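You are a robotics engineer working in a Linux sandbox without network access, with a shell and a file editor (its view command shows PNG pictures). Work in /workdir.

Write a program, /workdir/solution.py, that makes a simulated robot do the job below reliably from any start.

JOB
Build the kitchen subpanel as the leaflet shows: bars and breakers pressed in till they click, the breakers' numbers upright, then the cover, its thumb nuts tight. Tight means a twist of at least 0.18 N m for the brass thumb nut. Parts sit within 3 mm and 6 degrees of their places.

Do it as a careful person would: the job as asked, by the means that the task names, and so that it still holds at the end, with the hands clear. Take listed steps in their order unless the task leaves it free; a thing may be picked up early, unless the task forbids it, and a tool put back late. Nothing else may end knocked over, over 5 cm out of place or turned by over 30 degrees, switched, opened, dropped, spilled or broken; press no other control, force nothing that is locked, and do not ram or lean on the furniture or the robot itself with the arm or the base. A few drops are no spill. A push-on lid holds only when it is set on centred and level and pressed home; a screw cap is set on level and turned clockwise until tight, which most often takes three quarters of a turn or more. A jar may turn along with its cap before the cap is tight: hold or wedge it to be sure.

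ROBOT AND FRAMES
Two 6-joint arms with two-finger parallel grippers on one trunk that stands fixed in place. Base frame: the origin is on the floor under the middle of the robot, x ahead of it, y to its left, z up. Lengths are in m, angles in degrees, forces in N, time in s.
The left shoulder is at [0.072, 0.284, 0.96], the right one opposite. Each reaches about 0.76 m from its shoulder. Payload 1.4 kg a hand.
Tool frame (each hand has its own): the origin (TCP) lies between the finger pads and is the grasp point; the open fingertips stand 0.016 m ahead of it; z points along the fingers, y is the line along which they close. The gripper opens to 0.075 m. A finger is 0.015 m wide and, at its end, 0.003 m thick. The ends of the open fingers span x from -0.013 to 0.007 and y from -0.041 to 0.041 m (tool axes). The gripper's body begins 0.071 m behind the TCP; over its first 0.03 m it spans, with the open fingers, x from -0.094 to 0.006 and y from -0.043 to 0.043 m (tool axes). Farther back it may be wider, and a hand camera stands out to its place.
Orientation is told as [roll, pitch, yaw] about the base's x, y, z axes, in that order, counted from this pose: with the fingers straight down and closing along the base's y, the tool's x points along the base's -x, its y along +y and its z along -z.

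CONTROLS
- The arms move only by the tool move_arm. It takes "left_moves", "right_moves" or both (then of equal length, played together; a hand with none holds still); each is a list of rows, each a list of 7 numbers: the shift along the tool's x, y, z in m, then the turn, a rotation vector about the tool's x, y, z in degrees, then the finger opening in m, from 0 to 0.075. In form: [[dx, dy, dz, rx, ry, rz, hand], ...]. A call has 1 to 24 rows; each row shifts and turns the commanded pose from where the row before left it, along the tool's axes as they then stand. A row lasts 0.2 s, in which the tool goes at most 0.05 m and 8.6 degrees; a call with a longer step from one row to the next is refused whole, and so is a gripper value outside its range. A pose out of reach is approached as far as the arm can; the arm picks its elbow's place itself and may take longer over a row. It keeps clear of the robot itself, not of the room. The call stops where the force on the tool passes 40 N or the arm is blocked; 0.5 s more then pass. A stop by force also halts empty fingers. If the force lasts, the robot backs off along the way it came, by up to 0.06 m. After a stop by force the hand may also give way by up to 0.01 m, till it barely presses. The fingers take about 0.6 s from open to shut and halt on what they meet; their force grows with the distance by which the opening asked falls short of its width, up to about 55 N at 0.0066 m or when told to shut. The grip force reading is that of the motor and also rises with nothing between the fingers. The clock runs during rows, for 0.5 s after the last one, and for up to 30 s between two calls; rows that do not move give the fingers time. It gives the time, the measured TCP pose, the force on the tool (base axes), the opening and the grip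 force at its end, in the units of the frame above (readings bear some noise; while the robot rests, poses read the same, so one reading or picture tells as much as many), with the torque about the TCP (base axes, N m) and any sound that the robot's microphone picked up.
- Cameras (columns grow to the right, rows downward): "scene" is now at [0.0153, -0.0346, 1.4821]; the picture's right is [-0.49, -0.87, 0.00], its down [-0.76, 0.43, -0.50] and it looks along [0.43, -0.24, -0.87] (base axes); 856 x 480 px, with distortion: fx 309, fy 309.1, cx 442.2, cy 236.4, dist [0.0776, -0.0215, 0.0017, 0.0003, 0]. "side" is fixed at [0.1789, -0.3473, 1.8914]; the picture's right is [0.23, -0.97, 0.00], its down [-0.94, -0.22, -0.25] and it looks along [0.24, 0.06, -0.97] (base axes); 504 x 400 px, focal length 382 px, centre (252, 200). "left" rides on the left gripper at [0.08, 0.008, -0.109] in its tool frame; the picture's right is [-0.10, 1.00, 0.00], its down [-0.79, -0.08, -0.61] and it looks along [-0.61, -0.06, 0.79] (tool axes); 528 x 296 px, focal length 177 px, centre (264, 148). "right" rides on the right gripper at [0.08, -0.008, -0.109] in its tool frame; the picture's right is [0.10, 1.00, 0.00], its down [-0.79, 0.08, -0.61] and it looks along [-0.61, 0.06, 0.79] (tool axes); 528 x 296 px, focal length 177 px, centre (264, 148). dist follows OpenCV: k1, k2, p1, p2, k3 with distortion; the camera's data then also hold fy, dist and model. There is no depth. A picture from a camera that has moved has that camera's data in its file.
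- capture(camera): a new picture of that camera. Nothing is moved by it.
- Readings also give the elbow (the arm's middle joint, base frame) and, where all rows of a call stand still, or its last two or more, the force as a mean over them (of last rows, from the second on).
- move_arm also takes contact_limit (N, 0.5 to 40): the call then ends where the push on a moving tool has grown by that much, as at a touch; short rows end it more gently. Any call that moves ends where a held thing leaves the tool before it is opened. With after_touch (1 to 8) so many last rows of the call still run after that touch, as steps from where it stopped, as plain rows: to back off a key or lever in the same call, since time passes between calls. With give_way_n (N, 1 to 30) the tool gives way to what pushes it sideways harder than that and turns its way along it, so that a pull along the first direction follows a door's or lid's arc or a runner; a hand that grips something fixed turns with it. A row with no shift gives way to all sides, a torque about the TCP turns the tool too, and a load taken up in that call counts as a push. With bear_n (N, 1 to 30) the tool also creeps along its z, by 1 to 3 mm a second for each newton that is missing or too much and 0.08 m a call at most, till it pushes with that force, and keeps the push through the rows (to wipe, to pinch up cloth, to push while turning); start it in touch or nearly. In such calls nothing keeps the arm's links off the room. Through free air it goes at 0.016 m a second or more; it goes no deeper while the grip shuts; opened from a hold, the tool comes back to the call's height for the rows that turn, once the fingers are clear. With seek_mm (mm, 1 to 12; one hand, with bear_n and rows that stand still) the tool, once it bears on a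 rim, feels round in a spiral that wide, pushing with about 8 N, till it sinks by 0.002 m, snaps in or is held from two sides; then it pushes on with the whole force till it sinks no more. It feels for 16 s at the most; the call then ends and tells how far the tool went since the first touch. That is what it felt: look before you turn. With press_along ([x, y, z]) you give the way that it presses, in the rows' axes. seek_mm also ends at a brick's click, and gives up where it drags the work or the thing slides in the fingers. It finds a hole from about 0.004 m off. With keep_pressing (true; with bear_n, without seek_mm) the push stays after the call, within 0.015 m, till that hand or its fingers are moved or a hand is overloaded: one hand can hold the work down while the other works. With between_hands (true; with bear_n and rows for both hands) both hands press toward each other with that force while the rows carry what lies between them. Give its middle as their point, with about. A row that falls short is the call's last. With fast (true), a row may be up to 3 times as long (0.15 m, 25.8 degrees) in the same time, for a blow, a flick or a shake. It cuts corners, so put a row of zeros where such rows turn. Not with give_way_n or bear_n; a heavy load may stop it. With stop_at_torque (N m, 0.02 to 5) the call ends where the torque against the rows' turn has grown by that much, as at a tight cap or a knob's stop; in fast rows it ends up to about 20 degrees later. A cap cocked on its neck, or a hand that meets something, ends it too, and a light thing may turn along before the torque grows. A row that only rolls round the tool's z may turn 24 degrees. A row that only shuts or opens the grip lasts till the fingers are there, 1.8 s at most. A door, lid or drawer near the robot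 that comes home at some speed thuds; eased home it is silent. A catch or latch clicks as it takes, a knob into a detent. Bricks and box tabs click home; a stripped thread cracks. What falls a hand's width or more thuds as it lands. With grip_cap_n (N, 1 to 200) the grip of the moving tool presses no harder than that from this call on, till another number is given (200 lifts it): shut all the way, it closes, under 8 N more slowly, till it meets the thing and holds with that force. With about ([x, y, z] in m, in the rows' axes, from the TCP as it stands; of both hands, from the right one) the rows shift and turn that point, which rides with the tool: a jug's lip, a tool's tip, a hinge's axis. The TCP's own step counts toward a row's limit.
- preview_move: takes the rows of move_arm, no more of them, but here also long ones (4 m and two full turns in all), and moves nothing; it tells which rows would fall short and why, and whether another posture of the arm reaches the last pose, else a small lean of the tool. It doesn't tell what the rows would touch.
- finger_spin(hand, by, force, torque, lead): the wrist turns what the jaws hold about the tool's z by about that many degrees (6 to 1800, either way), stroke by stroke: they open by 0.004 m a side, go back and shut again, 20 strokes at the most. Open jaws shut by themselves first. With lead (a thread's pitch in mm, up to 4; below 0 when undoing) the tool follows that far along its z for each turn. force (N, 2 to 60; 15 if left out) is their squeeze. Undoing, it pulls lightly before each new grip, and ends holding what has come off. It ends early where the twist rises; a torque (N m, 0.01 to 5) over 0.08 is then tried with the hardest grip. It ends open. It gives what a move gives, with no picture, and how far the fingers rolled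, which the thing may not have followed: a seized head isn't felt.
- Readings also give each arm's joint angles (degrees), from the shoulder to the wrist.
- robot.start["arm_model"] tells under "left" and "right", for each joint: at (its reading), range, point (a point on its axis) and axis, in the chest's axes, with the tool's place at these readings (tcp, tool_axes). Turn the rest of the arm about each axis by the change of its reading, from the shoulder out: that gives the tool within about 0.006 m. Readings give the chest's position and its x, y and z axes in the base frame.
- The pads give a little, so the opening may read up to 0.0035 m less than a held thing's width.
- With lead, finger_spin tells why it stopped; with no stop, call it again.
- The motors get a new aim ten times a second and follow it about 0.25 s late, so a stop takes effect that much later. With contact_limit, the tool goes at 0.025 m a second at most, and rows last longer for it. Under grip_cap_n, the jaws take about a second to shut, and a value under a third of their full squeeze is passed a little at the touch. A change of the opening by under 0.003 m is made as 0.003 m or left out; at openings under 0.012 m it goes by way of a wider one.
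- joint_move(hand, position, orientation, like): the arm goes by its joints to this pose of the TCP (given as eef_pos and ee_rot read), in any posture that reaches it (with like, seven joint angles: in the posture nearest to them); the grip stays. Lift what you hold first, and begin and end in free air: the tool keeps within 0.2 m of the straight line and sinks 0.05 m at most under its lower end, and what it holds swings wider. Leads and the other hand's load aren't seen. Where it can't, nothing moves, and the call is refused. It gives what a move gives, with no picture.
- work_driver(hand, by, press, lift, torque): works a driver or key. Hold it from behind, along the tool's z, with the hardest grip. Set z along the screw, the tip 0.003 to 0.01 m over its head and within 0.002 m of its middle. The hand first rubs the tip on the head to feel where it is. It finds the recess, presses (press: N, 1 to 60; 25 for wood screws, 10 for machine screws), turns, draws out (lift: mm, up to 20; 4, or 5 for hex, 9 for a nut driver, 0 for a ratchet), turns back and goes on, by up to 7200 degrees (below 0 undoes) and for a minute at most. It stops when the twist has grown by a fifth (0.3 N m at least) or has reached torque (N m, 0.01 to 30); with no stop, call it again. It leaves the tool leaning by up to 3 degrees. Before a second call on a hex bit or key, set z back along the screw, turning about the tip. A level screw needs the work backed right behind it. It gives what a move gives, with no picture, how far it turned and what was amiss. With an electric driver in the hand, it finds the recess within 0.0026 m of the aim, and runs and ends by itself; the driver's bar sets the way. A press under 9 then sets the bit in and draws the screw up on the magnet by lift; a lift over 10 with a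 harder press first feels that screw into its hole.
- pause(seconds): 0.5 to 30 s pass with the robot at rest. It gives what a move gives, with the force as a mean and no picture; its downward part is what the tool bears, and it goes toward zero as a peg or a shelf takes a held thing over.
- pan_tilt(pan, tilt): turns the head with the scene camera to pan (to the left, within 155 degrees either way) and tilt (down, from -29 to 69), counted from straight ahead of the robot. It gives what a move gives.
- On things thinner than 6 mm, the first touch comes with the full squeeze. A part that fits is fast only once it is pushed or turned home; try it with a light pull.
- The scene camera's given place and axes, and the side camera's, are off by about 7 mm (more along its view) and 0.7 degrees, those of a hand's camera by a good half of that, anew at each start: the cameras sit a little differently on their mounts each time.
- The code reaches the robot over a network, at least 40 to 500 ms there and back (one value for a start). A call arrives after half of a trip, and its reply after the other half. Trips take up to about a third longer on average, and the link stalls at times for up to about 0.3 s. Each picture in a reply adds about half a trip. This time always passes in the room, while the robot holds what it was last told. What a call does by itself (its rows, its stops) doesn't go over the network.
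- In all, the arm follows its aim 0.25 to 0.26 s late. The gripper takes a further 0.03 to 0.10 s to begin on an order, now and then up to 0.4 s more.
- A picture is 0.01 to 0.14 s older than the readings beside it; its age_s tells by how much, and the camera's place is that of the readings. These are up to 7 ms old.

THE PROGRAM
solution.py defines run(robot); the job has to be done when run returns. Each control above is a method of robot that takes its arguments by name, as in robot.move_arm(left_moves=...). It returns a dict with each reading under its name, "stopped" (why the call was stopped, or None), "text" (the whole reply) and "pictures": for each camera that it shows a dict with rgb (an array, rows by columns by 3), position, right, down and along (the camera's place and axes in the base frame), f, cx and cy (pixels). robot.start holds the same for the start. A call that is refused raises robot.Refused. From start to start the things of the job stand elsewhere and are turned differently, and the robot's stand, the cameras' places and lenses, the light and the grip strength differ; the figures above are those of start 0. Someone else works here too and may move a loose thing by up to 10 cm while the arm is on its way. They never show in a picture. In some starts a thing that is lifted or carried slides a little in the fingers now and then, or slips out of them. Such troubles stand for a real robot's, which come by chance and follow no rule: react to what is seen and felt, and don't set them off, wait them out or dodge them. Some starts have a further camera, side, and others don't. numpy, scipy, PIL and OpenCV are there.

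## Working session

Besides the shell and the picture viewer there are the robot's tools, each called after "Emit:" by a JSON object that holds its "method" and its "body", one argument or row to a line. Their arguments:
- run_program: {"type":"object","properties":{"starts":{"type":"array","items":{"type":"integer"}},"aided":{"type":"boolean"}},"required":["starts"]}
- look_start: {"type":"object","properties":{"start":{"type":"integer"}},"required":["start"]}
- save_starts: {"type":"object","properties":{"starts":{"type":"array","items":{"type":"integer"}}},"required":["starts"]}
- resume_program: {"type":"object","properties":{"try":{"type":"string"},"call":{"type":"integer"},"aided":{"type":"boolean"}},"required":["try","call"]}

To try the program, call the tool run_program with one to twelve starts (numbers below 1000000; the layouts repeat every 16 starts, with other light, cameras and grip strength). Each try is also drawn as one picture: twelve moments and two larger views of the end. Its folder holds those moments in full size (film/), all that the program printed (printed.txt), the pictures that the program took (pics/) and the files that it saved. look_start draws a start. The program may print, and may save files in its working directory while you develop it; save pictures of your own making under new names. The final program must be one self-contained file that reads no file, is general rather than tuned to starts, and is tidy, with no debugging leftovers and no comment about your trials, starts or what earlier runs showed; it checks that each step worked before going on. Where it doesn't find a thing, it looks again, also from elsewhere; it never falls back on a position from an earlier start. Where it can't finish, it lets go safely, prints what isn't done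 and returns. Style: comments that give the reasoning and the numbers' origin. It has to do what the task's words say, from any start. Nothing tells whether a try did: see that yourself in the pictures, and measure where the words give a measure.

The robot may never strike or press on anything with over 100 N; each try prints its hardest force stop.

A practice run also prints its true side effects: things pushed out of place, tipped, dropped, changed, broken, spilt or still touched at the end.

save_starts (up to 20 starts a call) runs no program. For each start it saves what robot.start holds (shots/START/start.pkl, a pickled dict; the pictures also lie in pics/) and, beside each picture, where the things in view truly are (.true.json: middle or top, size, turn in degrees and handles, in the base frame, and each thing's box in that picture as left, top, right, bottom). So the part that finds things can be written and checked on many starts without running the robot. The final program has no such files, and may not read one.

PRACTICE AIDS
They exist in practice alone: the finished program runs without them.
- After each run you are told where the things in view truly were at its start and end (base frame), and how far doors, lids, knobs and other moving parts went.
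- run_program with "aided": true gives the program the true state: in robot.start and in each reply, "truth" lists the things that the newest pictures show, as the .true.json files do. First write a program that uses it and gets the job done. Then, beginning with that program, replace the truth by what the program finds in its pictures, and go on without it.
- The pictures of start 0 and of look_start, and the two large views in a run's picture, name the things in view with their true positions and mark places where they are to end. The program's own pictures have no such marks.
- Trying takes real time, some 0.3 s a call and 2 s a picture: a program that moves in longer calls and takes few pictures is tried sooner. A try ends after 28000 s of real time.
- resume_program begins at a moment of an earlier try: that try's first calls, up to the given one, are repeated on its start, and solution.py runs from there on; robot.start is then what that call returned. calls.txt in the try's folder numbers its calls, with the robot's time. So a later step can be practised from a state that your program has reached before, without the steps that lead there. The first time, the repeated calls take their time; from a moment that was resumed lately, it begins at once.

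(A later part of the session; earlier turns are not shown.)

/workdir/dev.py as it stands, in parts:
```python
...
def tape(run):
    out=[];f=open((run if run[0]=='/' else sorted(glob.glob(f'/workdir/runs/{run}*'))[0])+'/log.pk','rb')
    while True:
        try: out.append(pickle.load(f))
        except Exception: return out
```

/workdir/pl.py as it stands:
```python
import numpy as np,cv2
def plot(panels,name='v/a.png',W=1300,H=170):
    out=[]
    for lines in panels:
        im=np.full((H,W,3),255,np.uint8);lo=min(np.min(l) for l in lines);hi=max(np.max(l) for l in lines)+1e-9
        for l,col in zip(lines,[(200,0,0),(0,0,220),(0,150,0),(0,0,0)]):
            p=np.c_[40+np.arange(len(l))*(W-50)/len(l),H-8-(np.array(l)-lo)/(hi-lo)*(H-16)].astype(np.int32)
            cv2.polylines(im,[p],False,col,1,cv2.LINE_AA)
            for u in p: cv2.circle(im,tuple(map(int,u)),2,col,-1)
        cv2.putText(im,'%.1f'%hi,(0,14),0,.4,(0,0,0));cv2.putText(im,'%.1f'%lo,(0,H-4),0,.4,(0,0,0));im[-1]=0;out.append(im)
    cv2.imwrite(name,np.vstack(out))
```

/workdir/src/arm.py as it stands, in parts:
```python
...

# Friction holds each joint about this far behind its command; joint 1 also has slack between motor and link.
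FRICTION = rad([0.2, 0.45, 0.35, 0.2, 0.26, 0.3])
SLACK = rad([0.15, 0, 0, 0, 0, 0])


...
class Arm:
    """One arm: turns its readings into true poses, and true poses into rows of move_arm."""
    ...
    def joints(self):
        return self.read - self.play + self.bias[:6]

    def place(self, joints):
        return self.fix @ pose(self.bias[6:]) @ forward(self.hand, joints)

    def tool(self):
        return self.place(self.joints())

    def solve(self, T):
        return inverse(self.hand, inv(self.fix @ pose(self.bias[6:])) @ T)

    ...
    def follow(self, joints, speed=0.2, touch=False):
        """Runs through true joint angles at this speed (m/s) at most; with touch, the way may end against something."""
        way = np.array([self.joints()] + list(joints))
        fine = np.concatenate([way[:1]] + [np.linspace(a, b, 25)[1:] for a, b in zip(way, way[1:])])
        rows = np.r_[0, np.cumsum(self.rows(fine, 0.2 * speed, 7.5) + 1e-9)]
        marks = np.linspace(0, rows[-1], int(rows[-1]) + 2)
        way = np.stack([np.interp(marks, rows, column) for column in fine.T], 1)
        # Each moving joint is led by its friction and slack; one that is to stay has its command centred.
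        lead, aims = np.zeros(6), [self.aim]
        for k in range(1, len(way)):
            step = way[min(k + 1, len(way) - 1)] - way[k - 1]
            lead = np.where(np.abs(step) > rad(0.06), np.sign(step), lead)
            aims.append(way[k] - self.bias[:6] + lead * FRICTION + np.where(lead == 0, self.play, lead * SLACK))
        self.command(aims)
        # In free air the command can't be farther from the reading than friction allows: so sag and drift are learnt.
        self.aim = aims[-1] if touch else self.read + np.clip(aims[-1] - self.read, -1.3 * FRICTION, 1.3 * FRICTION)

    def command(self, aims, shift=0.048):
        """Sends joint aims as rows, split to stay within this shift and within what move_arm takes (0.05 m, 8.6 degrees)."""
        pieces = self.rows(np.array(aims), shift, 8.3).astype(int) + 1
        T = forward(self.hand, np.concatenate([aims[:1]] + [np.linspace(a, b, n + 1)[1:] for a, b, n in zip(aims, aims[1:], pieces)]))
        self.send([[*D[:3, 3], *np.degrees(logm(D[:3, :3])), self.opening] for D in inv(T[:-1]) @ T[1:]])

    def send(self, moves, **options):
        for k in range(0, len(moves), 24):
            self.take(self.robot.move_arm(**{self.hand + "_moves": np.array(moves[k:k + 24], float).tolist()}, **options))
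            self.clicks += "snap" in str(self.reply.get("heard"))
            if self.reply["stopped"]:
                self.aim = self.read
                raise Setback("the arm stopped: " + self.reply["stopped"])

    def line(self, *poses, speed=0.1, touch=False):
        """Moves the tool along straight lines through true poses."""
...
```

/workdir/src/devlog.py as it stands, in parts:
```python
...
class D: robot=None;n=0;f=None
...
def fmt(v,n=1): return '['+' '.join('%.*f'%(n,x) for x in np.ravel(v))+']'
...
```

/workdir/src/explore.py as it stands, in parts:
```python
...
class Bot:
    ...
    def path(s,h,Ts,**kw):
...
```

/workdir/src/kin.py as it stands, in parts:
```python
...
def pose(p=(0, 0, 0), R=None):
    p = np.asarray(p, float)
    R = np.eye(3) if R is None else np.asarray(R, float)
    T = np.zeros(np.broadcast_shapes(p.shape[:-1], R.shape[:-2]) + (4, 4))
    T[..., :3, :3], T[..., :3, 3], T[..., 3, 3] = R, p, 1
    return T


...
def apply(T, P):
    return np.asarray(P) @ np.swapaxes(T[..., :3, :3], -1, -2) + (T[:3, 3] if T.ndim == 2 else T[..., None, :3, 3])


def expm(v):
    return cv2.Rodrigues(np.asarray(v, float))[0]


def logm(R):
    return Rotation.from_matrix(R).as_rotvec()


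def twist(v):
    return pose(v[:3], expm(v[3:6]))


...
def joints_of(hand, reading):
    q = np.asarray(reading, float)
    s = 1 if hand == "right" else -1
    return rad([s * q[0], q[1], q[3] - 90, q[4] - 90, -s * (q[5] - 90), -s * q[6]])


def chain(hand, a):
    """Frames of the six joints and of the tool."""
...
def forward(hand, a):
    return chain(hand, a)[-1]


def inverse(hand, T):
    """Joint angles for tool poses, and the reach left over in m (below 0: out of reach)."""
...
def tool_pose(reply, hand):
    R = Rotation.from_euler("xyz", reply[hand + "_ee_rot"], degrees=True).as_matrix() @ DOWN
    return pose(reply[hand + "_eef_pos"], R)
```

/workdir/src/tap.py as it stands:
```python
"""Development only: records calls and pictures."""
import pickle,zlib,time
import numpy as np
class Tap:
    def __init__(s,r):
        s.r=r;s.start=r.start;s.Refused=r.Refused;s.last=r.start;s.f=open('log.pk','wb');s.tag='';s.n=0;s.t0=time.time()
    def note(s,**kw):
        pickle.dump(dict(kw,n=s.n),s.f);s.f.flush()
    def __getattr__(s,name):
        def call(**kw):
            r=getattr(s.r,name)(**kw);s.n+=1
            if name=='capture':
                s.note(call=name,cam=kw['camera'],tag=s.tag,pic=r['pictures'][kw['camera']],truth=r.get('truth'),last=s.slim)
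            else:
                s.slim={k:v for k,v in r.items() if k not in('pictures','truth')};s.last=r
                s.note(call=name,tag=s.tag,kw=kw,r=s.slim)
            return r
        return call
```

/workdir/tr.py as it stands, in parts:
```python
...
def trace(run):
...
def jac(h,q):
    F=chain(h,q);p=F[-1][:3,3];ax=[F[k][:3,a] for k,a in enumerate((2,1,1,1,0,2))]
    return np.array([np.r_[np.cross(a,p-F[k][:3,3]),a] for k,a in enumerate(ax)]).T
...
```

Emit:
{"method": "resume_program", "body": {
  "try": "016_start1",
  "call": 80
}}

```text
start 1: the program ran to its end; ended at 453 s after 267 calls; force stops 0; side effects: ground bar is still touched; picture: runs/018_start1/film.png
truly, at the start (base frame, m): grey subpanel cover middle [0.517, 0.306, 0.74], turned 0.0 degrees; red breaker middle [0.501, -0.222, 0.742], turned 66.0 degrees; blue breaker middle [0.47, -0.399, 0.742], turned -66.0 degrees; white breaker middle [0.616, -0.375, 0.742], turned 147.0 degrees; wide green breaker middle [0.716, -0.079, 0.755], turned -20.0 degrees; red breaker middle [0.321, -0.164, 0.742], turned -18.0 degrees; red breaker middle [0.391, -0.27, 0.742], turned 93.0 degrees; blue breaker middle [0.38, -0.335, 0.764], turned -88.0 degrees; white breaker middle [0.355, -0.399, 0.742], turned -54.0 degrees; blue breaker middle [0.669, -0.238, 0.742], turned -77.0 degrees; short neutral bar middle [0.351, 0.073, 0.737], turned -62.0 degrees; short neutral bar middle [0.425, -0.002, 0.737], turned 92.0 degrees; long brass ground bar middle [0.416, 0.106, 0.737], turned 82.0 degrees; brass thumb nut middle [0.32, 0.188, 0.738], turned -46.0 degrees; brass thumb nut middle [0.379, -0.026, 0.738], turned 85.0 degrees; brass thumb nut middle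 [0.418, -0.167, 0.738], turned -94.0 degrees
truly, at the end (base frame, m): grey subpanel cover middle [0.517, 0.306, 0.74], turned 0.0 degrees; red breaker middle [0.501, -0.222, 0.742], turned 66.0 degrees; blue breaker middle [0.47, -0.399, 0.742], turned -66.0 degrees; white breaker middle [0.616, -0.375, 0.742], turned 147.0 degrees; wide green breaker middle [0.716, -0.079, 0.755], turned -20.0 degrees; red breaker middle [0.321, -0.164, 0.742], turned -18.0 degrees; red breaker middle [0.391, -0.27, 0.742], turned 93.0 degrees; blue breaker middle [0.38, -0.335, 0.764], turned -88.0 degrees; white breaker middle [0.355, -0.399, 0.742], turned -54.0 degrees; blue breaker middle [0.669, -0.238, 0.742], turned -77.0 degrees; short neutral bar middle [0.351, 0.073, 0.737], turned -62.0 degrees; short neutral bar middle [0.425, -0.002, 0.737], turned 92.0 degrees; long brass ground bar middle [0.412, -0.062, 0.827], turned 90.0 degrees; brass thumb nut middle [0.32, 0.188, 0.738], turned -46.0 degrees; brass thumb nut middle [0.379, -0.026, 0.738], turned 85.0 degrees; brass thumb nut middle [0.418, -0.167, 0.738], turned -94.0 degrees
zero dt 0.9 sd q [0.01 0.18 0.13 0.08] step q [0.01 0.10 0.24 0.16] step p [0.6 0.2 1.9] 
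tiny dt 0.9 sd q [0.01 0.06 0.10 0.08] step q [0.01 0.05 0.10 0.08] step p [0.1 0.0 0.1] 
small dt 0.9 sd q [0.03 0.10 0.15 0.10] step q [0.04 0.12 0.22 0.15] step p [0.1 0.1 0.2] 
roll dt 2.1 sd q [0.02 0.10 0.30 0.18] step q [0.02 0.10 0.24 0.16] step p [0.3 0.2 0.3] [0.08 0.06 0.10]
roll6 dt 1.9 sd q [0.03 0.09 0.24 0.14] step q [0.03 0.08 0.35 0.18] step p [0.7 0.3 1.4] 
roll+z dt 1.5 sd q [0.02 0.09 0.15 0.10] step q [0.02 0.09 0.19 0.14] step p [0.1 0.1 0.1] 
limit dt 0.9 sd q [0.06 0.09 0.21 0.13] step q [0.08 0.08 0.19 0.14] step p [0.2 0.1 0.5] 
fast dt 0.9 sd q [0.02 0.05 0.34 0.21] step q [0.02 0.06 0.22 0.16] step p [0.3 0.1 0.8] 
give dt 0.9 sd q [0.03 0.04 0.12 0.10] step q [0.01 0.06 0.13 0.11] step p [0.1 0.0 0.0] 
zero dt 0.9 sd q [0.01 0.01 0.02 0.01] step q [0.01 0.01 0.02 0.01] step p [0.0 0.0 0.0] 
tiny dt 0.9 sd q [0.02 0.03 0.04 0.01] step q [0.01 0.01 0.02 0.01] step p [0.0 0.0 0.0] 
small dt 0.9 sd q [0.03 0.06 0.11 0.07] step q [0.03 0.07 0.10 0.05] step p [0.3 0.2 0.1] 
roll dt 2.0 sd q [0.02 0.04 0.04 0.04] step q [0.02 0.02 0.04 0.04] step p [0.1 0.0 0.1] [0.06 0.02 0.05]
roll6 dt 1.9 sd q [0.02 0.04 0.05 0.06] step q [0.03 0.03 0.06 0.08] step p [0.1 0.1 0.1] 
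roll+z dt 1.5 sd q [0.02 0.02 0.04 0.05] step q [0.03 0.01 0.05 0.06] step p [0.1 0.1 0.2] 
limit dt 0.9 sd q [0.02 0.04 0.05 0.07] step q [0.02 0.02 0.04 0.05] step p [0.1 0.1 0.1] 
fast dt 0.9 sd q [0.03 0.01 0.04 0.04] step q [0.03 0.02 0.02 0.02] step p [0.1 0.0 0.1] 
give dt 0.9 sd q [0.00 0.01 0.02 0.01] step q [0.00 0.01 0.01 0.01] step p [0.0 0.0 0.0]
```

```bash
cd /workdir; cat > t1.py <<'E'
from tr import *
from scipy.optimize import least_squares
def data(run,hand):
    cmd=None;out=[];T0=None;seg=0
    for e in dev.tape(run):
        if e['call']!='move_arm' or hand+'_moves' not in e['kw']: continue
        r=e['r'];M=np.array(e['kw'][hand+'_moves']);T=tool_pose(r,hand)
        if r['stopped']: break
        if cmd is None: cmd=T;last=joints_of(hand,r[hand+'_joint angles']);continue
        P=[cmd]
        for m in M: P.append(P[-1]@pose(m[:3],expm(rad(m[3:6]))))
        cmd=P[-1];Q=inverse(hand,np.array(P))[0];q=joints_of(hand,r[hand+'_joint angles'])
        d=np.degrees(Q[-1]-Q[max(-len(Q),-3)]);dq=np.degrees(q-last);last=q
        s=np.sign(d)*(np.abs(d)>1)*(np.abs(dq)>1)*((np.sign(Q[-1]-Q[-2])==np.sign(d)))
        if inverse(hand,cmd)[1]>.02 and np.abs(np.degrees(Q[-1]-q)).max()<3: out.append((cmd,q,s))
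    return [np.array(v) for v in zip(*out)]
def loads(hand,q):
    F=chain(hand,q);u=np.c_[np.cos(q[:,0]),np.sin(q[:,0]),0*q[:,0]];r=lambda k:(F[k][:,:3,3]*u).sum(1)
    h=(F[4][:,:3,3]+F[6][:,:3,3])/2;rh=(h*u).sum(1)
    g2=1.5*(r(2)-r(1))+1*(r(3)-r(1))+1.2*(rh-r(1));g3=1*(r(3)-r(2))+1.2*(rh-r(2));g4=1.2*(rh-r(3))
    return np.c_[0*g2,g2,g3,g4,np.sin(q[:,4])*np.cos(q[:,1:4].sum(1))*.1,0*g2]
for run,hand in [a.split(':') for a in sys.argv[1:]]:
    C,q,s=data(run,hand);g=loads(hand,q)
    def res(x):
        lag=np.degrees(inverse(hand,twist(x[:6]*[1e-3,1e-3,1e-3,.01,.01,.01])@C)[0]-q)
        a,b,d=x[6:].reshape(3,6);r=(lag-s*(a+b*np.abs(g))-d*g)*(s!=0)
        return np.r_[r.ravel(),x*1e-3]
    f=least_squares(res,np.zeros(24),loss='soft_l1',f_scale=.3);r=f.fun[:-24].reshape(-1,6)
    print(run,hand,len(q),'n',(s!=0).sum(0),'g2 range',fmt(np.percentile(g[:,1],[5,50,95]),2),'g3',fmt(np.percentile(g[:,2],[5,50,95]),2))
    for n,v in zip(('a','b','sag'),f.x[6:].reshape(3,6)): print('  ',n,fmt(v,2))
    print('   res',fmt(np.sqrt((r**2).sum(0)/(s!=0).sum(0)),2))
E
python t1.py 016:right 016:left 011:right 005_start0:right 2>&1 | tail -24
```

```text
   b [-0.00 0.52 0.09 4.49 -0.30 0.00]
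   sag [0.00 -0.11 0.42 -2.93 1.69 0.00]
   res [0.19 0.39 0.63 0.52 0.22 0.21]
016 left 65 n [49 50 45 46 33 47] g2 range [0.35 1.19 1.40] g3 [0.34 0.53 0.63]
   a [0.16 0.58 0.64 0.33 0.23 0.36]
   b [-0.00 0.06 -0.72 0.58 4.08 0.00]
   sag [0.00 -0.15 0.36 -2.29 1.85 0.00]
   res [0.30 0.47 0.85 0.53 0.17 0.32]
011 right 37 n [ 7 10 11 12  6  6] g2 range [1.09 1.33 1.33] g3 [0.49 0.56 0.58]
   a [0.13 3.03 -3.14 -0.09 0.27 0.41]
   b [0.00 -2.00 6.76 15.43 10.70 0.00]
   sag [-0.00 0.29 -0.71 1.59 -6.83 0.00]
   res [0.12 0.19 0.43 0.44 0.05 0.13]
Traceback (most recent call last):
  File "/workdir/t1.py", line 23, in <module>
    C,q,s=data(run,hand);g=loads(hand,q)
          ~~~~^^^^^^^^^^
  File "/workdir/t1.py", line 5, in data
    for e in dev.tape(run):
             ~~~~~~~~^^^^^
  File "/workdir/dev.py", line 45, in tape
    out=[];f=open((run if run[0]=='/' else sorted(glob.glob(f'/workdir/runs/{run}*'))[0])+'/log.pk','rb')
             ~~~~^^^^^^^^^^^^^^^^^^^^^^^^^^^^^^^^^^^^^^^^^^^^^^^^^^^^^^^^^^^^^^^^^^^^^^^^^^^^^^^^^^^^^^^^
FileNotFoundError: [Errno 2] No such file or directory: '/workdir/runs/005_start0/log.pk'
```

```bash
cd /workdir; python t1.py 016:right 2>&1 | head -5; cat > t2.py <<'E'
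exec(open('t1.py').read().split('for run,hand in')[0])
import glob,os
for run in sorted(glob.glob('runs/01[0456]_*')):
  o=''
  for hand in('left','right'):
    try: C,q,s=data(os.path.abspath(run),hand)
    except Exception: continue
    if len(q)<4: continue
    g=loads(hand,q)
    def res(x):
        lag=np.degrees(inverse(hand,twist(x[:6]*[1e-3,1e-3,1e-3,.01,.01,.01])@C)[0]-q)
        r=(lag-s*x[6:])*(s!=0)
        return np.r_[r.ravel(),x[:6]*2e-2,(x[6:]-[.2,.6,.35,.2,.26,.3])*.3]
    f=least_squares(res,np.zeros(12),loss='soft_l1',f_scale=.3);o+=' %s %d %s'%(hand[0],len(q),fmt(f.x[6:],2))
  print(run[5:],o)
E
python t2.py
```

```text
016 right 217 n [132 133 121 109 108 132] g2 range [0.39 1.22 1.53] g3 [0.32 0.55 0.63]
   a [0.17 0.09 0.26 0.02 0.40 0.35]
   b [-0.00 0.52 0.09 4.49 -0.30 0.00]
   sag [0.00 -0.11 0.42 -2.93 1.69 0.00]
   res [0.19 0.39 0.63 0.52 0.22 0.21]
010_start0  l 9 [0.21 0.92 0.51 0.14 0.45 0.30]
010_start1  l 13 [0.11 0.42 -0.23 0.32 0.34 0.45] r 7 [-0.02 0.86 0.15 0.31 0.68 0.72]
010_start10  l 5 [0.02 0.62 0.35 0.74 0.81 0.53]
010_start11  l 13 [0.13 0.68 0.39 0.24 0.37 0.40] r 8 [0.10 0.56 -0.23 0.44 0.84 0.45]
010_start12  l 12 [0.16 0.66 0.32 0.37 0.39 0.25] r 8 [0.26 0.77 0.46 0.44 0.36 0.29]
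010_start2  l 13 [0.28 0.83 0.41 0.31 0.46 0.22] r 12 [0.16 0.52 0.41 0.21 0.32 0.19]
010_start3  l 8 [0.10 0.56 -0.11 0.80 0.45 0.23] r 8 [0.20 0.70 0.46 0.18 0.41 0.30]
010_start4  l 13 [0.11 0.61 0.79 0.06 0.39 0.43] r 6 [0.40 0.41 0.18 0.03 0.01 0.16]
010_start5  l 10 [0.18 0.63 0.40 0.54 0.33 0.44] r 13 [0.12 0.62 0.53 0.44 0.37 0.20]
010_start6  l 12 [0.09 0.76 0.47 0.28 0.32 0.33] r 10 [0.21 0.80 0.48 0.21 0.28 0.27]
010_start7  l 13 [0.14 0.54 0.18 -0.02 0.30 0.30] r 6 [0.35 0.60 0.30 0.29 0.46 0.41]
010_start9  l 6 [0.21 0.55 -0.08 -0.11 0.35 0.26] r 11 [-0.00 0.66 0.32 0.37 0.41 0.39]
014_start13  l 7 [0.15 0.58 0.31 0.26 0.23 0.23] r 11 [0.11 0.64 0.11 0.23 0.29 0.27]
014_start14  l 9 [0.26 0.34 0.25 0.38 0.32 0.35] r 6 [0.11 0.77 0.14 0.33 0.45 0.32]
015_start1  l 8 [0.13 0.96 1.07 -0.22 0.49 0.37] r 12 [0.09 0.84 0.66 0.21 0.47 0.37]
015_start5  l 9 [0.25 0.83 0.48 0.12 0.36 0.13] r 11 [0.17 0.79 0.41 0.10 0.34 0.22]
016_start1  l 65 [0.12 0.63 0.30 0.42 0.32 0.36] r 217 [0.15 0.68 0.34 0.35 0.42 0.35]
```

```bash
cd /workdir; cat > solution.py <<'E'
import sys,os,pickle,traceback
os.environ['OPENBLAS_NUM_THREADS']='1'
sys.path[:0]=['/workdir/src','/workdir']
from work import *
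from tap import Tap
def run(robot):
    D.robot=robot=Tap(robot);a=Arm(robot,'right');a.opening=0
    a.line(up(a.tool(),.04));q0=a.aim.copy()
    def test(mm,rows,n=10,**kw):
        Q=[];q1=q0+[mm*rows/580,0,0,0,0,0]
        for k in range(n):
            T=forward('right',np.linspace(*((q0,q1)[::(-1)**k]),rows+1))
            a.send([[*E[:3,3],*np.degrees(logm(E[:3,:3])),0] for E in inv(T[:-1])@T[1:]],**kw);Q.append(a.reply['right_joint angles'][3])
        print(mm,rows,kw,'sd %.2f step %.2f'%(np.std(Q),np.diff(Q).std()),fmt(np.array(Q)-np.mean(Q)),flush=True)
    for mm,rows in((.1,20),(.2,20),(.4,10),(.8,5),(4,1),(2,1),(1,1),(.5,1),(4,5)): test(mm,rows)
    test(4,2,contact_limit=40);test(4,2,fast=True);test(4,2,give_way_n=30);test(4,2,stop_at_torque=5)
E
```

```text
(no output)
```

Emit:
{"method": "resume_program", "body": {
  "try": "016_start1",
  "call": 80
}}

```text
start 1: the program ran to its end; ended at 395 s after 131 calls; force stops 0; side effects: ground bar is still touched; picture: runs/019_start1/film.png
truly, at the start (base frame, m): grey subpanel cover middle [0.517, 0.306, 0.74], turned 0.0 degrees; red breaker middle [0.501, -0.222, 0.742], turned 66.0 degrees; blue breaker middle [0.47, -0.399, 0.742], turned -66.0 degrees; white breaker middle [0.616, -0.375, 0.742], turned 147.0 degrees; wide green breaker middle [0.716, -0.079, 0.755], turned -20.0 degrees; red breaker middle [0.321, -0.164, 0.742], turned -18.0 degrees; red breaker middle [0.391, -0.27, 0.742], turned 93.0 degrees; blue breaker middle [0.38, -0.335, 0.764], turned -88.0 degrees; white breaker middle [0.355, -0.399, 0.742], turned -54.0 degrees; blue breaker middle [0.669, -0.238, 0.742], turned -77.0 degrees; short neutral bar middle [0.351, 0.073, 0.737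], turned -62.0 degrees; short neutral bar middle [0.425, -0.002, 0.737], turned 92.0 degrees; long brass ground bar middle [0.416, 0.106, 0.737], turned 82.0 degrees; brass thumb nut middle [0.32, 0.188, 0.738], turned -46.0 degrees; brass thumb nut middle [0.379, -0.026, 0.738], turned 85.0 degrees; brass thumb nut middle [0.418, -0.167, 0.738], turned -94.0 degrees
truly, at the end (base frame, m): grey subpanel cover middle [0.517, 0.306, 0.74], turned 0.0 degrees; red breaker middle [0.501, -0.222, 0.742], turned 66.0 degrees; blue breaker middle [0.47, -0.399, 0.742], turned -66.0 degrees; white breaker middle [0.616, -0.375, 0.742], turned 147.0 degrees; wide green breaker middle [0.716, -0.079, 0.755], turned -20.0 degrees; red breaker middle [0.321, -0.164, 0.742], turned -18.0 degrees; red breaker middle [0.391, -0.27, 0.742], turned 93.0 degrees; blue breaker middle [0.38, -0.335, 0.764], turned -88.0 degrees; white breaker middle [0.355, -0.399, 0.742], turned -54.0 degrees; blue breaker middle [0.669, -0.238, 0.742], turned -77.0 degrees; short neutral bar middle [0.351, 0.073, 0.737], turned -62.0 degrees; short neutral bar middle [0.425, -0.002, 0.737], turned 92.0 degrees; long brass ground bar middle [0.609, -0.005, 0.808], turned 91.0 degrees; brass thumb nut middle [0.32, 0.188, 0.738], turned -46.0 degrees; brass thumb nut middle [0.379, -0.026, 0.738], turned 85.0 degrees; brass thumb nut middle [0.418, -0.167, 0.738], turned -94.0 degrees
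0.1 20 {} sd 0.35 step 0.57 [0.5 -0.2 0.4 0.2 -0.8 0.2 -0.1 -0.1 0.0 -0.1]
0.2 20 {} sd 0.18 step 0.17 [0.1 0.2 0.2 0.1 -0.3 -0.3 -0.1 -0.1 0.0 -0.2]
0.4 10 {} sd 0.25 step 0.32 [0.1 0.0 0.1 -0.3 0.1 0.0 0.1 0.1 0.1 -0.7]
0.8 5 {} sd 0.30 step 0.38 [-0.1 -0.3 -0.1 -0.2 0.7 0.5 -0.1 -0.0 -0.0 -0.0]
4 1 {} sd 0.55 step 0.49 [-0.1 -0.3 -0.2 -1.0 -0.3 -0.3 0.7 0.6 0.7 0.6]
2 1 {} sd 0.33 step 0.24 [0.5 0.4 0.4 -0.2 -0.2 -0.2 -0.3 -0.5 -0.1 -0.2]
1 1 {} sd 0.03 step 0.03 [-0.1 0.0 0.0 0.0 0.0 0.0 0.0 0.0 0.0 0.0]
0.5 1 {} sd 0.05 step 0.03 [0.0 0.0 0.0 0.0 0.0 0.0 -0.1 -0.1 -0.1 -0.1]
4 5 {} sd 0.94 step 0.81 [-0.7 -1.1 -0.6 -0.8 0.6 -0.7 -0.2 0.8 1.7 1.3]
4 2 {'contact_limit': 40} sd 0.64 step 0.60 [0.2 0.1 -0.7 -1.1 -0.0 -0.1 -0.0 -0.2 0.6 1.4]
4 2 {'fast': True} sd 0.23 step 0.29 [-0.2 -0.3 -0.0 -0.0 -0.0 -0.0 0.2 0.1 0.6 -0.0]
4 2 {'give_way_n': 30} sd 0.29 step 0.36 [-0.5 -0.0 0.1 -0.0 0.4 0.3 -0.0 -0.2 -0.4 0.4]
4 2 {'stop_at_torque': 5} sd 0.49 step 0.66 [-0.2 -0.6 0.1 -0.4 -0.5 -0.5 1.0 0.3 0.5 -0.1]
```

```bash
cd /workdir; python - <<'E'
s=open('/workdir/src/arm.py').read()
s=s.replace('''# Friction holds each joint about this far behind its command; joint 1 also has slack between motor and link.
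FRICTION = rad([0.2, 0.45, 0.35, 0.2, 0.26, 0.3])
SLACK = rad([0.15, 0, 0, 0, 0, 0])
''','''# Joint 1 has this much slack between motor and link.
SLACK = rad([0.15, 0, 0, 0, 0, 0])
SUBSETS = np.indices((2,) * 6).reshape(6, -1).T.astype(bool)


def friction(q):
    """How far friction holds each joint behind its command. That of joints 2 and 4 grows with the weight they bear."""
    fore, hand = q[1] + q[2], q[1] + q[2] + q[3]
    load = 0.98 * np.sin(q[1]) + 0.54 * np.cos(fore) + 0.13 * np.sin(fore) - 0.19 * np.sin(hand)
    return rad([0.16, 0.12 + 0.52 * abs(load), 0.32, 0.12 + 0.4 * abs(np.sin(hand)), 0.35, 0.33])
''')
a=s.index('        # Each moving joint is led');b=s.index('    def command(self')
s=s[:a]+'''        # Each moving joint is led by its friction and slack; one that is to stay keeps its command.
        lead, aims = np.zeros(6), [self.aim]
        for k in range(1, len(way)):
            step = way[min(k + 1, len(way) - 1)] - way[k - 1]
            lead = np.where(np.abs(step) > rad(0.06), np.sign(step), lead)
            aims.append(np.where(lead == 0, self.aim + way[k] - way[0], way[k] - self.bias[:6] + lead * (friction(way[k]) + SLACK)))
        self.drive(aims, lead, touch)

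    def drive(self, aims, lead, touch=False):
        """Runs the aims, and then works out where the command stands: it drifts by about 0.3 mm per root of mm moved."""
        before = self.read
        self.command(aims)
        band, moved = friction(self.read), self.read - before
        # In free air a joint that has moved as it was led is at the edge of its friction band; the others are inside theirs.
        lag = np.where(moved * lead > rad(0.12), lead * band, np.clip(aims[-1] - self.read, -band, band))
        self.aim = aims[-1] if touch else self.read + lag

    def nudge(self, T, about, weights, touch=False):
        """One short move towards T, as judged at the point about (tool frame) with weights for x, y, z and the three turns.

        Turning a joint round takes its command through the friction band, and that way adds drift. So of all subsets
        of the joints the one with the least expected miss moves."""
        def offset(A, B, point):
            return np.r_[apply(B, point) - apply(A, point), logm(B[:3, :3] @ A[:3, :3].T)]

        q, now, band = self.joints(), self.tool(), friction(self.read)
        near = self.place(q + 1e-5 * np.eye(6))
        J = np.array([offset(now, B, about) * weights for B in near]).T / 1e-5
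        want, best = offset(now, T, about) * weights, (np.inf,)
        for subset in SUBSETS:
            A = J * subset
            step = np.linalg.solve(A.T @ A + 1e-4 * np.eye(6), A.T @ want)
            lead = np.sign(step) * subset
            extra = subset * (lead * (band + SLACK) - self.play - self.aim + self.read)
            way = np.linalg.norm((step + extra) @ (near - now)[:, :3, 3]) / 1e-5
            cost = ((J @ step - want) ** 2).sum() + 2e-4 * min(way, 0.02) + ((0.25 * J * extra) ** 2).sum()
            if cost < best[0]:
                best = cost, step + extra, lead
        self.drive([self.aim, self.aim + best[1]], best[2], touch)

'''+s[b:]
open('/workdir/src/arm.py','w').write(s)
E
cat > solution.py <<'E'
import sys,os,pickle,traceback
os.environ['OPENBLAS_NUM_THREADS']='1'
sys.path[:0]=['/workdir/src','/workdir']
from work import *
from tap import Tap
def run(robot):
    D.robot=robot=Tap(robot);a=Arm(robot,'right');a.opening=0;rng=np.random.default_rng(0)
    a.line(up(a.tool(),.06));T0=a.tool();W=np.array([1,1,.4,.04,.04,.04]);about=np.array([0,0,.03])
    def err(T): 
        n=a.tool();return np.r_[(apply(n,about)-apply(T,about))*1e3,np.degrees(np.linalg.norm(logm(n[:3,:3]@T[:3,:3].T)))]
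    for T in (T0,pose((-.06,-.02,0))@T0):
      for mode in('line','nudge'):
        E=[]
        for k in range(6):
            G=pose(rng.normal(size=3)*.002)@T;a.line(up(G,.025)@twist(rng.normal(size=6)*.005));e=[]
            for h in (0,0,0,0,.004,.008,.012,.016):
                H=up(G,-h)
                if mode=='line' or not e: a.line(H)
                else: a.nudge(H,about,W)
                e.append(err(H))
            E.append(e)
        E=np.sqrt((np.array(E)**2).mean(0));print(mode,'spare %.3f'%a.solve(T)[1]);print('  xy',fmt(np.hypot(E[:,0],E[:,1])),'z',fmt(E[:,2]),'deg',fmt(E[:,3]),flush=True)
E
```

```text
(no output)
```

Emit:
{"method": "resume_program", "body": {
  "try": "016_start1",
  "call": 80
}}

```text
start 1: the program ran to its end; ended at 368 s after 217 calls; force stops 0; side effects: ground bar is still touched; picture: runs/020_start1/film.png
truly, at the start (base frame, m): grey subpanel cover middle [0.517, 0.306, 0.74], turned 0.0 degrees; red breaker middle [0.501, -0.222, 0.742], turned 66.0 degrees; blue breaker middle [0.47, -0.399, 0.742], turned -66.0 degrees; white breaker middle [0.616, -0.375, 0.742], turned 147.0 degrees; wide green breaker middle [0.716, -0.079, 0.755], turned -20.0 degrees; red breaker middle [0.321, -0.164, 0.742], turned -18.0 degrees; red breaker middle [0.391, -0.27, 0.742], turned 93.0 degrees; blue breaker middle [0.38, -0.335, 0.764], turned -88.0 degrees; white breaker middle [0.355, -0.399, 0.742], turned -54.0 degrees; blue breaker middle [0.669, -0.238, 0.742], turned -77.0 degrees; short neutral bar middle [0.351, 0.073, 0.737], turned -62.0 degrees; short neutral bar middle [0.425, -0.002, 0.737], turned 92.0 degrees; long brass ground bar middle [0.416, 0.106, 0.737], turned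 82.0 degrees; brass thumb nut middle [0.32, 0.188, 0.738], turned -46.0 degrees; brass thumb nut middle [0.379, -0.026, 0.738], turned 85.0 degrees; brass thumb nut middle [0.418, -0.167, 0.738], turned -94.0 degrees
truly, at the end (base frame, m): grey subpanel cover middle [0.517, 0.306, 0.74], turned 0.0 degrees; red breaker middle [0.501, -0.222, 0.742], turned 66.0 degrees; blue breaker middle [0.47, -0.399, 0.742], turned -66.0 degrees; white breaker middle [0.616, -0.375, 0.742], turned 147.0 degrees; wide green breaker middle [0.716, -0.079, 0.755], turned -20.0 degrees; red breaker middle [0.321, -0.164, 0.742], turned -18.0 degrees; red breaker middle [0.391, -0.27, 0.742], turned 93.0 degrees; blue breaker middle [0.38, -0.335, 0.764], turned -88.0 degrees; white breaker middle [0.355, -0.399, 0.742], turned -54.0 degrees; blue breaker middle [0.669, -0.238, 0.742], turned -77.0 degrees; short neutral bar middle [0.351, 0.073, 0.737], turned -62.0 degrees; short neutral bar middle [0.425, -0.002, 0.737], turned 92.0 degrees; long brass ground bar middle [0.553, -0.02, 0.819], turned 91.0 degrees; brass thumb nut middle [0.32, 0.188, 0.738], turned -46.0 degrees; brass thumb nut middle [0.379, -0.026, 0.738], turned 85.0 degrees; brass thumb nut middle [0.418, -0.167, 0.738], turned -94.0 degrees
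line spare 0.013
  xy [1.9 2.4 1.7 1.9 1.5 2.5 2.1 1.9] z [5.2 4.8 3.2 2.9 3.3 2.2 2.4 2.9] deg [0.8 0.7 0.5 0.5 0.4 0.6 0.5 0.5]
nudge spare 0.013
  xy [2.9 2.2 2.4 1.7 1.8 1.3 1.8 1.1] z [3.6 3.6 2.5 2.5 4.0 3.0 3.8 2.5] deg [0.6 0.7 0.7 0.9 1.1 1.1 1.3 1.4]
line spare 0.075
  xy [1.6 2.0 1.8 1.6 2.1 1.8 0.9 1.1] z [2.7 1.8 1.0 1.2 2.7 1.9 0.8 1.9] deg [0.6 0.6 0.4 0.4 0.6 0.5 0.3 0.4]
nudge spare 0.075
  xy [2.1 1.4 1.1 0.6 1.3 2.4 2.2 1.8] z [2.0 2.5 2.3 1.5 2.2 3.1 2.6 1.3] deg [0.5 0.5 0.6 0.7 0.7 1.0 1.2 1.3]
```

```bash
cd /workdir; python tr.py 020 163 190 | cut -c1-175
```

```text
163 r 1 dcmd [0.03 0.53 0.30 -0.76 -0.01 -0.74] dq [-0.01 0.82 0.15 -0.48 -0.01 -0.47] lag [0.09 1.97 0.29 -0.40 0.47 0.01] dp [-0.5 -0.4 -7.5] q 
164 r 3 dcmd [-0.59 -6.47 -5.27 10.11 0.57 1.33] dq [-0.51 -5.21 -3.89 8.56 0.44 0.85] lag [0.01 0.71 -1.09 1.15 0.61 0.50] dp [-0.2 -3.7 56.6] q 
165 r 2 dcmd [1.06 4.30 3.16 -5.64 -1.10 -1.08] dq [0.57 2.40 2.76 -5.06 -0.32 -0.43] lag [0.50 2.61 -0.69 0.57 -0.17 -0.16] dp [-1.1 4.3 -30.1] q 
166 r 1 dcmd [0.16 0.24 0.01 -0.44 -0.11 -0.08] dq [0.20 0.61 0.08 -0.14 -0.00 -0.09] lag [0.46 2.24 -0.76 0.28 -0.28 -0.15] dp [-1.8 1.4 -5.7] q 
167 r 1 dcmd [0.00 -0.00 0.00 -0.68 -0.14 -0.00] dq [0.15 0.34 -0.52 -0.00 -0.17 -0.08] lag [0.31 1.90 -0.24 -0.40 -0.24 -0.08] dp [1.5 1.5 -0.4] q 
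168 r 1 dcmd [0.00 -0.01 -1.97 2.20 -0.51 0.85] dq [0.04 -0.07 -0.96 1.06 -0.61 0.51] lag [0.27 1.97 -1.25 0.74 -0.14 0.25] dp [1.4 -0.7 3.5] q 
169 r 1 dcmd [0.00 0.00 -0.00 0.21 -0.09 -0.96] dq [-0.01 0.01 -0.21 0.43 -0.07 -0.47] lag [0.28 1.96 -1.04 0.52 -0.16 -0.24] dp [0.0 -0.4 0.4] q 
170 r 1 dcmd [0.00 -0.01 2.39 -3.07 0.00 -0.07] dq [0.00 0.07 0.67 -1.91 0.03 -0.05] lag [0.28 1.88 0.67 -0.64 -0.18 -0.26] dp [3.1 1.1 -1.4] q 
171 r 1 dcmd [0.00 0.02 2.23 -2.03 -0.00 -0.17] dq [0.03 -0.14 3.72 -3.09 -0.03 -0.52] lag [0.25 2.03 -0.81 0.42 -0.16 0.09] dp [-7.3 -2.3 -14.9] q 
172 r 1 dcmd [0.00 0.30 0.00 -1.00 0.00 0.70] dq [0.02 0.09 -0.13 -0.72 0.00 0.28] lag [0.23 2.24 -0.68 0.14 -0.16 0.50] dp [2.6 1.1 1.0] q 
173 r 3 dcmd [0.38 -4.10 -7.40 11.00 0.87 0.21] dq [0.41 -2.81 -6.42 9.55 0.13 0.18] lag [0.21 0.95 -1.66 1.58 0.58 0.53] dp [0.8 4.7 47.4] q 
174 r 2 dcmd [-1.07 4.40 3.78 -6.00 0.52 0.04] dq [-0.77 3.31 1.91 -4.26 0.71 0.15] lag [-0.09 2.04 0.22 -0.15 0.39 0.42] dp [2.8 -4.8 -33.5] q 
175 r 1 dcmd [-0.05 0.00 0.28 -0.42 -0.00 0.19] dq [-0.01 0.00 -0.00 0.03 -0.09 0.04] lag [-0.13 2.04 0.50 -0.60 0.48 0.57] dp [0.0 -0.3 -0.2] q 
176 r 1 dcmd [-0.02 0.00 0.25 -0.42 0.03 0.03] dq [-0.12 0.13 0.44 -0.77 0.01 0.23] lag [-0.03 1.91 0.31 -0.25 0.50 0.38] dp [0.6 -0.9 -2.5] q 
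177 r 1 dcmd [-0.17 0.00 -0.00 -0.02 0.54 0.00] dq [-0.08 0.02 0.08 -0.11 0.24 0.10] lag [-0.13 1.89 0.23 -0.17 0.79 0.28] dp [-0.1 -0.1 -0.1] q 
178 r 1 dcmd [0.00 -0.00 0.79 -1.05 0.28 -0.80] dq [-0.07 0.13 0.63 -0.85 0.50 -0.48] lag [-0.05 1.76 0.40 -0.37 0.57 -0.05] dp [-0.4 0.4 -2.6] q 
179 r 1 dcmd [0.00 0.00 1.00 -1.44 0.01 -0.00] dq [-0.12 -0.19 2.25 -2.40 0.13 -0.04] lag [0.07 1.95 -0.85 0.59 0.45 -0.01] dp [-2.3 -1.6 -7.1] q 
180 r 1 dcmd [0.00 0.38 0.00 -0.90 0.25 0.73] dq [0.08 0.16 -0.23 -0.43 -0.08 0.13] lag [-0.01 2.17 -0.62 0.12 0.78 0.59] dp [1.9 1.2 0.4] q 
181 r 1 dcmd [0.00 0.72 -0.01 -0.56 0.32 0.10] dq [-0.08 0.61 0.08 -0.31 0.75 0.42] lag [0.08 2.27 -0.71 -0.13 0.34 0.27] dp [-1.6 0.8 -4.5] q 
182 r 2 dcmd [-0.26 -5.35 -3.28 7.10 -1.83 -0.89] dq [-0.30 -3.95 -3.02 6.64 -1.07 -0.42] lag [0.12 0.87 -0.97 0.33 -0.42 -0.20] dp [2.3 -5.2 41.1] q 
183 r 2 dcmd [0.88 3.97 1.90 -3.48 -0.39 1.00] dq [0.66 2.25 0.91 -3.10 -0.70 0.54] lag [0.34 2.59 0.02 -0.05 -0.10 0.26] dp [0.2 4.8 -21.9] q 
184 r 1 dcmd [0.01 -0.00 0.55 -0.00 0.00 -0.95] dq [0.03 0.37 0.80 -0.34 0.02 -0.59] lag [0.33 2.22 -0.23 0.29 -0.13 -0.10] dp [-3.1 -0.8 -7.2] q 
185 r 1 dcmd [-0.00 0.00 -1.70 1.37 -0.05 1.06] dq [-0.01 -0.03 -0.91 1.38 -0.04 0.66] lag [0.33 2.25 -1.01 0.28 -0.13 0.30] dp [-0.6 -0.2 3.1] q 
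186 r 1 dcmd [-0.00 0.00 -0.28 -0.00 -0.05 -0.00] dq [-0.04 0.10 -0.54 0.15 0.05 0.01] lag [0.37 2.15 -0.75 0.13 -0.23 0.29] dp [2.0 0.4 2.0] q 
187 r 1 dcmd [0.00 0.98 -0.01 -0.55 -0.08 -0.00] dq [0.07 0.41 -0.13 -0.74 -0.11 -0.02] lag [0.30 2.73 -0.64 0.32 -0.20 0.30] dp [2.2 1.1 -2.0] q 
188 r 1 dcmd [0.00 0.64 0.01 0.90 -0.08 -0.66] dq [0.16 0.65 0.18 0.57 -0.16 -0.18] lag [0.14 2.72 -0.80 0.65 -0.12 -0.18] dp [-4.4 -0.3 -8.0] q 
189 r 1 dcmd [0.00 0.52 -0.53 -0.00 -0.37 0.71] dq [-0.06 0.78 -0.36 0.06 -0.17 0.17] lag [0.20 2.46 -0.97 0.59 -0.33 0.36] dp [0.3 -0.9 -5.4] q 
190 r 1 dcmd [0.00 0.38 -0.54 0.00 -0.21 0.00] dq [0.07 0.53 -0.57 -0.08 -0.05 -0.10] lag [0.13 2.31 -0.95 0.68 -0.49 0.46] dp [1.8 1.1 -1.6] q 
```

```bash
cd /workdir; cat > solution.py <<'E'
import sys,os,pickle,traceback
os.environ['OPENBLAS_NUM_THREADS']='1'
sys.path[:0]=['/workdir/src','/workdir']
from work import *
from tap import Tap
def run(robot):
    D.robot=robot=Tap(robot);a=Arm(robot,'right');a.opening=0
    a.line(up(a.tool(),.06));a.line(pose((-.07,-.02,0))@a.tool());q0=a.aim.copy();last=q0
    def go(q,n=1):
        nonlocal last
        a.command(list(np.linspace(last,q,n+1)));last=q;a.command([q,q])
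    for v3,n in(([0,0,1,0,0,0],1),([0,0,1,-1,0,0],1),([0,0,1,-1,0,0],5),([0,1,0,0,0,0],2)):
        for v in list(np.arange(.5,2.6,.5))+list(np.arange(2,-2.6,-.5))+list(np.arange(-2,.1,.5)):
            go(q0+rad(v)*np.array(v3),n)
E
cat > t1.py <<'E'
from tr import *
from pl import plot
R=trace(sys.argv[1])[2:]
c=np.degrees([r[3] for r in R]);q=np.degrees([joints_of('right',r[7]['right_joint angles']) for r in R])
plot([[c[:,j],q[:,j]] for j in (1,2,3)]+[[np.degrees([r[4][2] for r in R]),q[:,2]]],H=230)
E
```

```text
(no output)
```

Emit:
{"method": "resume_program", "body": {
  "try": "016_start1",
  "call": 80
}}

```text
start 1: the program ran to its end; ended at 325 s after 162 calls; force stops 0; side effects: ground bar is still touched; picture: runs/021_start1/film.png
truly, at the start (base frame, m): grey subpanel cover middle [0.517, 0.306, 0.74], turned 0.0 degrees; red breaker middle [0.501, -0.222, 0.742], turned 66.0 degrees; blue breaker middle [0.47, -0.399, 0.742], turned -66.0 degrees; white breaker middle [0.616, -0.375, 0.742], turned 147.0 degrees; wide green breaker middle [0.716, -0.079, 0.755], turned -20.0 degrees; red breaker middle [0.321, -0.164, 0.742], turned -18.0 degrees; red breaker middle [0.391, -0.27, 0.742], turned 93.0 degrees; blue breaker middle [0.38, -0.335, 0.764], turned -88.0 degrees; white breaker middle [0.355, -0.399, 0.742], turned -54.0 degrees; blue breaker middle [0.669, -0.238, 0.742], turned -77.0 degrees; short neutral bar middle [0.351, 0.073, 0.737], turned -62.0 degrees; short neutral bar middle [0.425, -0.002, 0.737], turned 92.0 degrees; long brass ground bar middle [0.416, 0.106, 0.737], turned 82.0 degrees; brass thumb nut middle [0.32, 0.188, 0.738], turned -46.0 degrees; brass thumb nut middle [0.379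, -0.026, 0.738], turned 85.0 degrees; brass thumb nut middle [0.418, -0.167, 0.738], turned -94.0 degrees
truly, at the end (base frame, m): grey subpanel cover middle [0.517, 0.306, 0.74], turned 0.0 degrees; red breaker middle [0.501, -0.222, 0.742], turned 66.0 degrees; blue breaker middle [0.47, -0.399, 0.742], turned -66.0 degrees; white breaker middle [0.616, -0.375, 0.742], turned 147.0 degrees; wide green breaker middle [0.716, -0.079, 0.755], turned -20.0 degrees; red breaker middle [0.321, -0.164, 0.742], turned -18.0 degrees; red breaker middle [0.391, -0.27, 0.742], turned 93.0 degrees; blue breaker middle [0.38, -0.335, 0.764], turned -88.0 degrees; white breaker middle [0.355, -0.399, 0.742], turned -54.0 degrees; blue breaker middle [0.669, -0.238, 0.742], turned -77.0 degrees; short neutral bar middle [0.351, 0.073, 0.737], turned -62.0 degrees; short neutral bar middle [0.425, -0.002, 0.737], turned 92.0 degrees; long brass ground bar middle [0.543, -0.021, 0.844], turned 90.0 degrees; brass thumb nut middle [0.32, 0.188, 0.738], turned -46.0 degrees; brass thumb nut middle [0.379, -0.026, 0.738], turned 85.0 degrees; brass thumb nut middle [0.418, -0.167, 0.738], turned -94.0 degrees
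```

```bash
cd /workdir; python t1.py 021
```

```text
(no output)
```

View /workdir/v/a.png

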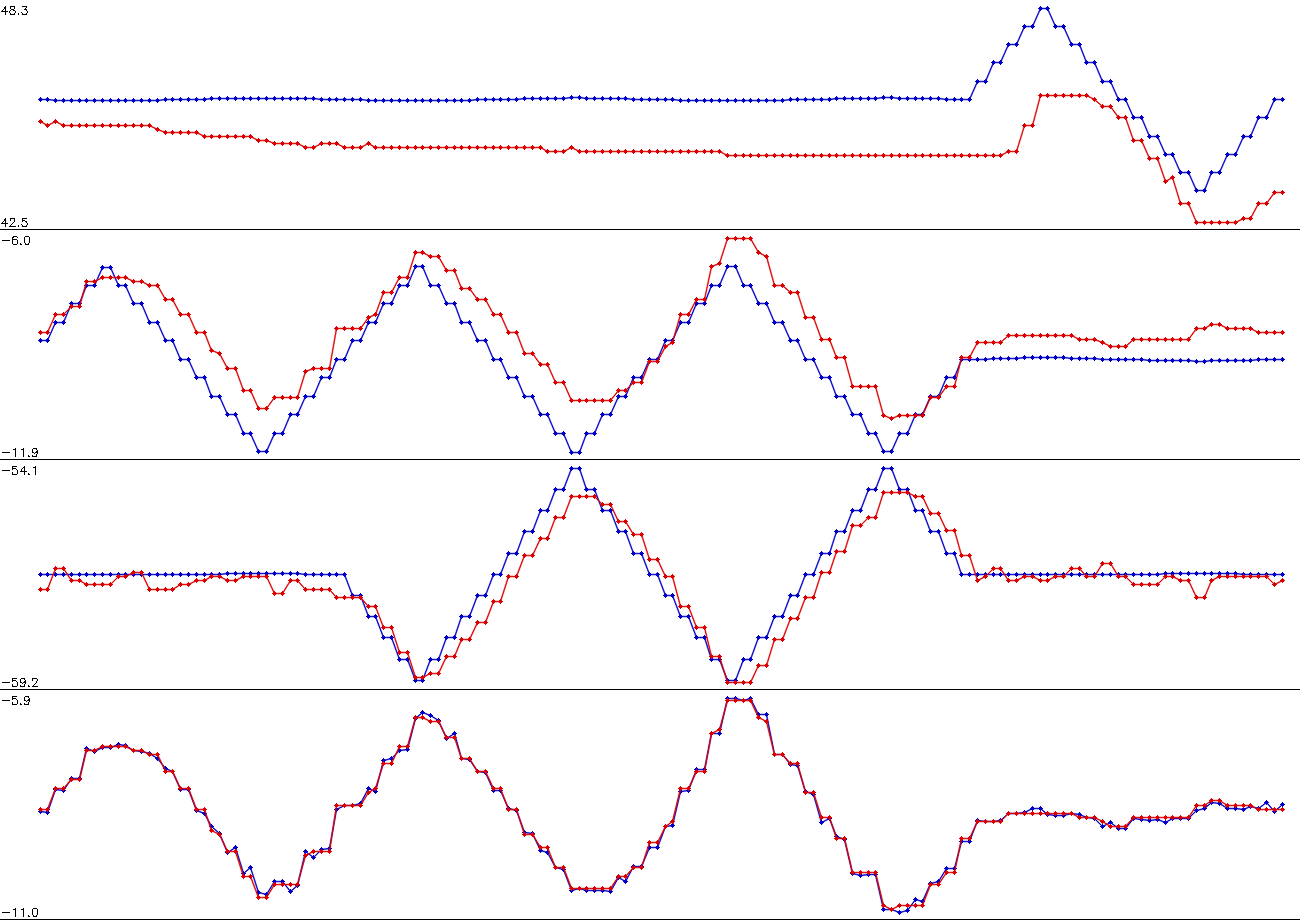

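```bash
cd /workdir; cat > t1.py <<'E'
from tr import *
def seg(run,a,b):
    R=[r for r in trace(run) if a<=r[0]<=b];c0=R[0][3]-R[0][4]
    for n,h,k,c,q,C,T,r in R:
        F=np.array(r.get(h+'_mean force',r[h+'_ft_force']));M=np.array(r[h+'_torque']);J=jac(h,q)
        tip=np.cross(T[:3,:3]@[0,0,.016],F)
        print(n,'lag',fmt(np.degrees(c-q-c0),2),'F',fmt(F),'M',fmt(M,2),'tau',fmt(-J.T@np.r_[F,tip],2),'q',fmt(np.degrees(q),0))
seg('016',89,96)
import os
for run in('011','013'):
  R=trace(run)
  print(run,[(r[0],r[2]) for r in R if np.abs(np.degrees(r[3]-r[4])).max()>2.5])
E
python t1.py | cut -c1-200
```

```text
89 lag [0.00 0.00 0.00 0.00 0.00 0.00] F [-7.6 -4.1 1.0] M [0.04 -0.07 0.08] tau [0.02 -0.89 -2.09 -1.78 -0.01 -0.01] q [28 65 -37 -70 1 -2]
90 lag [0.00 0.24 0.59 -0.30 0.05 0.20] F [-1.5 -0.7 1.8] M [-0.04 0.10 0.02] tau [-0.07 0.83 0.21 -0.12 -0.03 0.01] q [28 65 -36 -71 1 -2]
91 lag [0.06 1.12 0.43 1.09 0.30 0.23] F [-1.4 -1.0 3.3] M [0.04 0.05 0.01] tau [0.17 1.75 0.78 0.11 0.04 -0.01] q [28 66 -36 -75 1 -2]
92 lag [0.09 1.44 0.88 1.80 0.50 0.24] F [-3.9 -2.4 4.7] M [-0.03 0.05 -0.01] tau [0.18 2.12 0.51 -0.26 0.03 -0.01] q [28 68 -36 -77 1 -2]
93 lag [0.10 2.66 1.17 0.70 0.56 0.27] F [-8.0 -4.5 8.5] M [0.04 -0.10 -0.03] tau [0.14 3.68 0.70 -0.61 0.01 -0.01] q [28 68 -36 -78 0 -2]
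94 lag [0.12 4.26 1.33 -1.26 0.50 0.23] F [-11.1 -5.4 14.0] M [0.01 -0.10 -0.06] tau [-0.31 6.60 1.96 -0.45 -0.13 0.03] q [28 68 -37 -78 1 -2]
95 lag [0.10 5.88 1.58 -3.42 0.52 0.27] F [-17.6 -8.7 19.5] M [0.04 -0.16 -0.07] tau [-0.35 8.71 2.03 -1.17 -0.16 0.03] q [28 69 -38 -77 1 -2]
96 lag [0.05 7.56 1.81 -5.84 0.54 0.23] F [-23.2 -11.8 24.2] M [0.05 -0.28 -0.07] tau [-0.32 10.47 2.07 -1.88 -0.17 0.03] q [28 70 -39 -76 0 -2]
011 [(47, 3), (48, 3), (49, 3), (50, 3), (51, 3), (52, 3), (53, 3), (54, 3), (55, 3)]
013 [(49, 3), (50, 3), (51, 3), (52, 3), (53, 3)]
```

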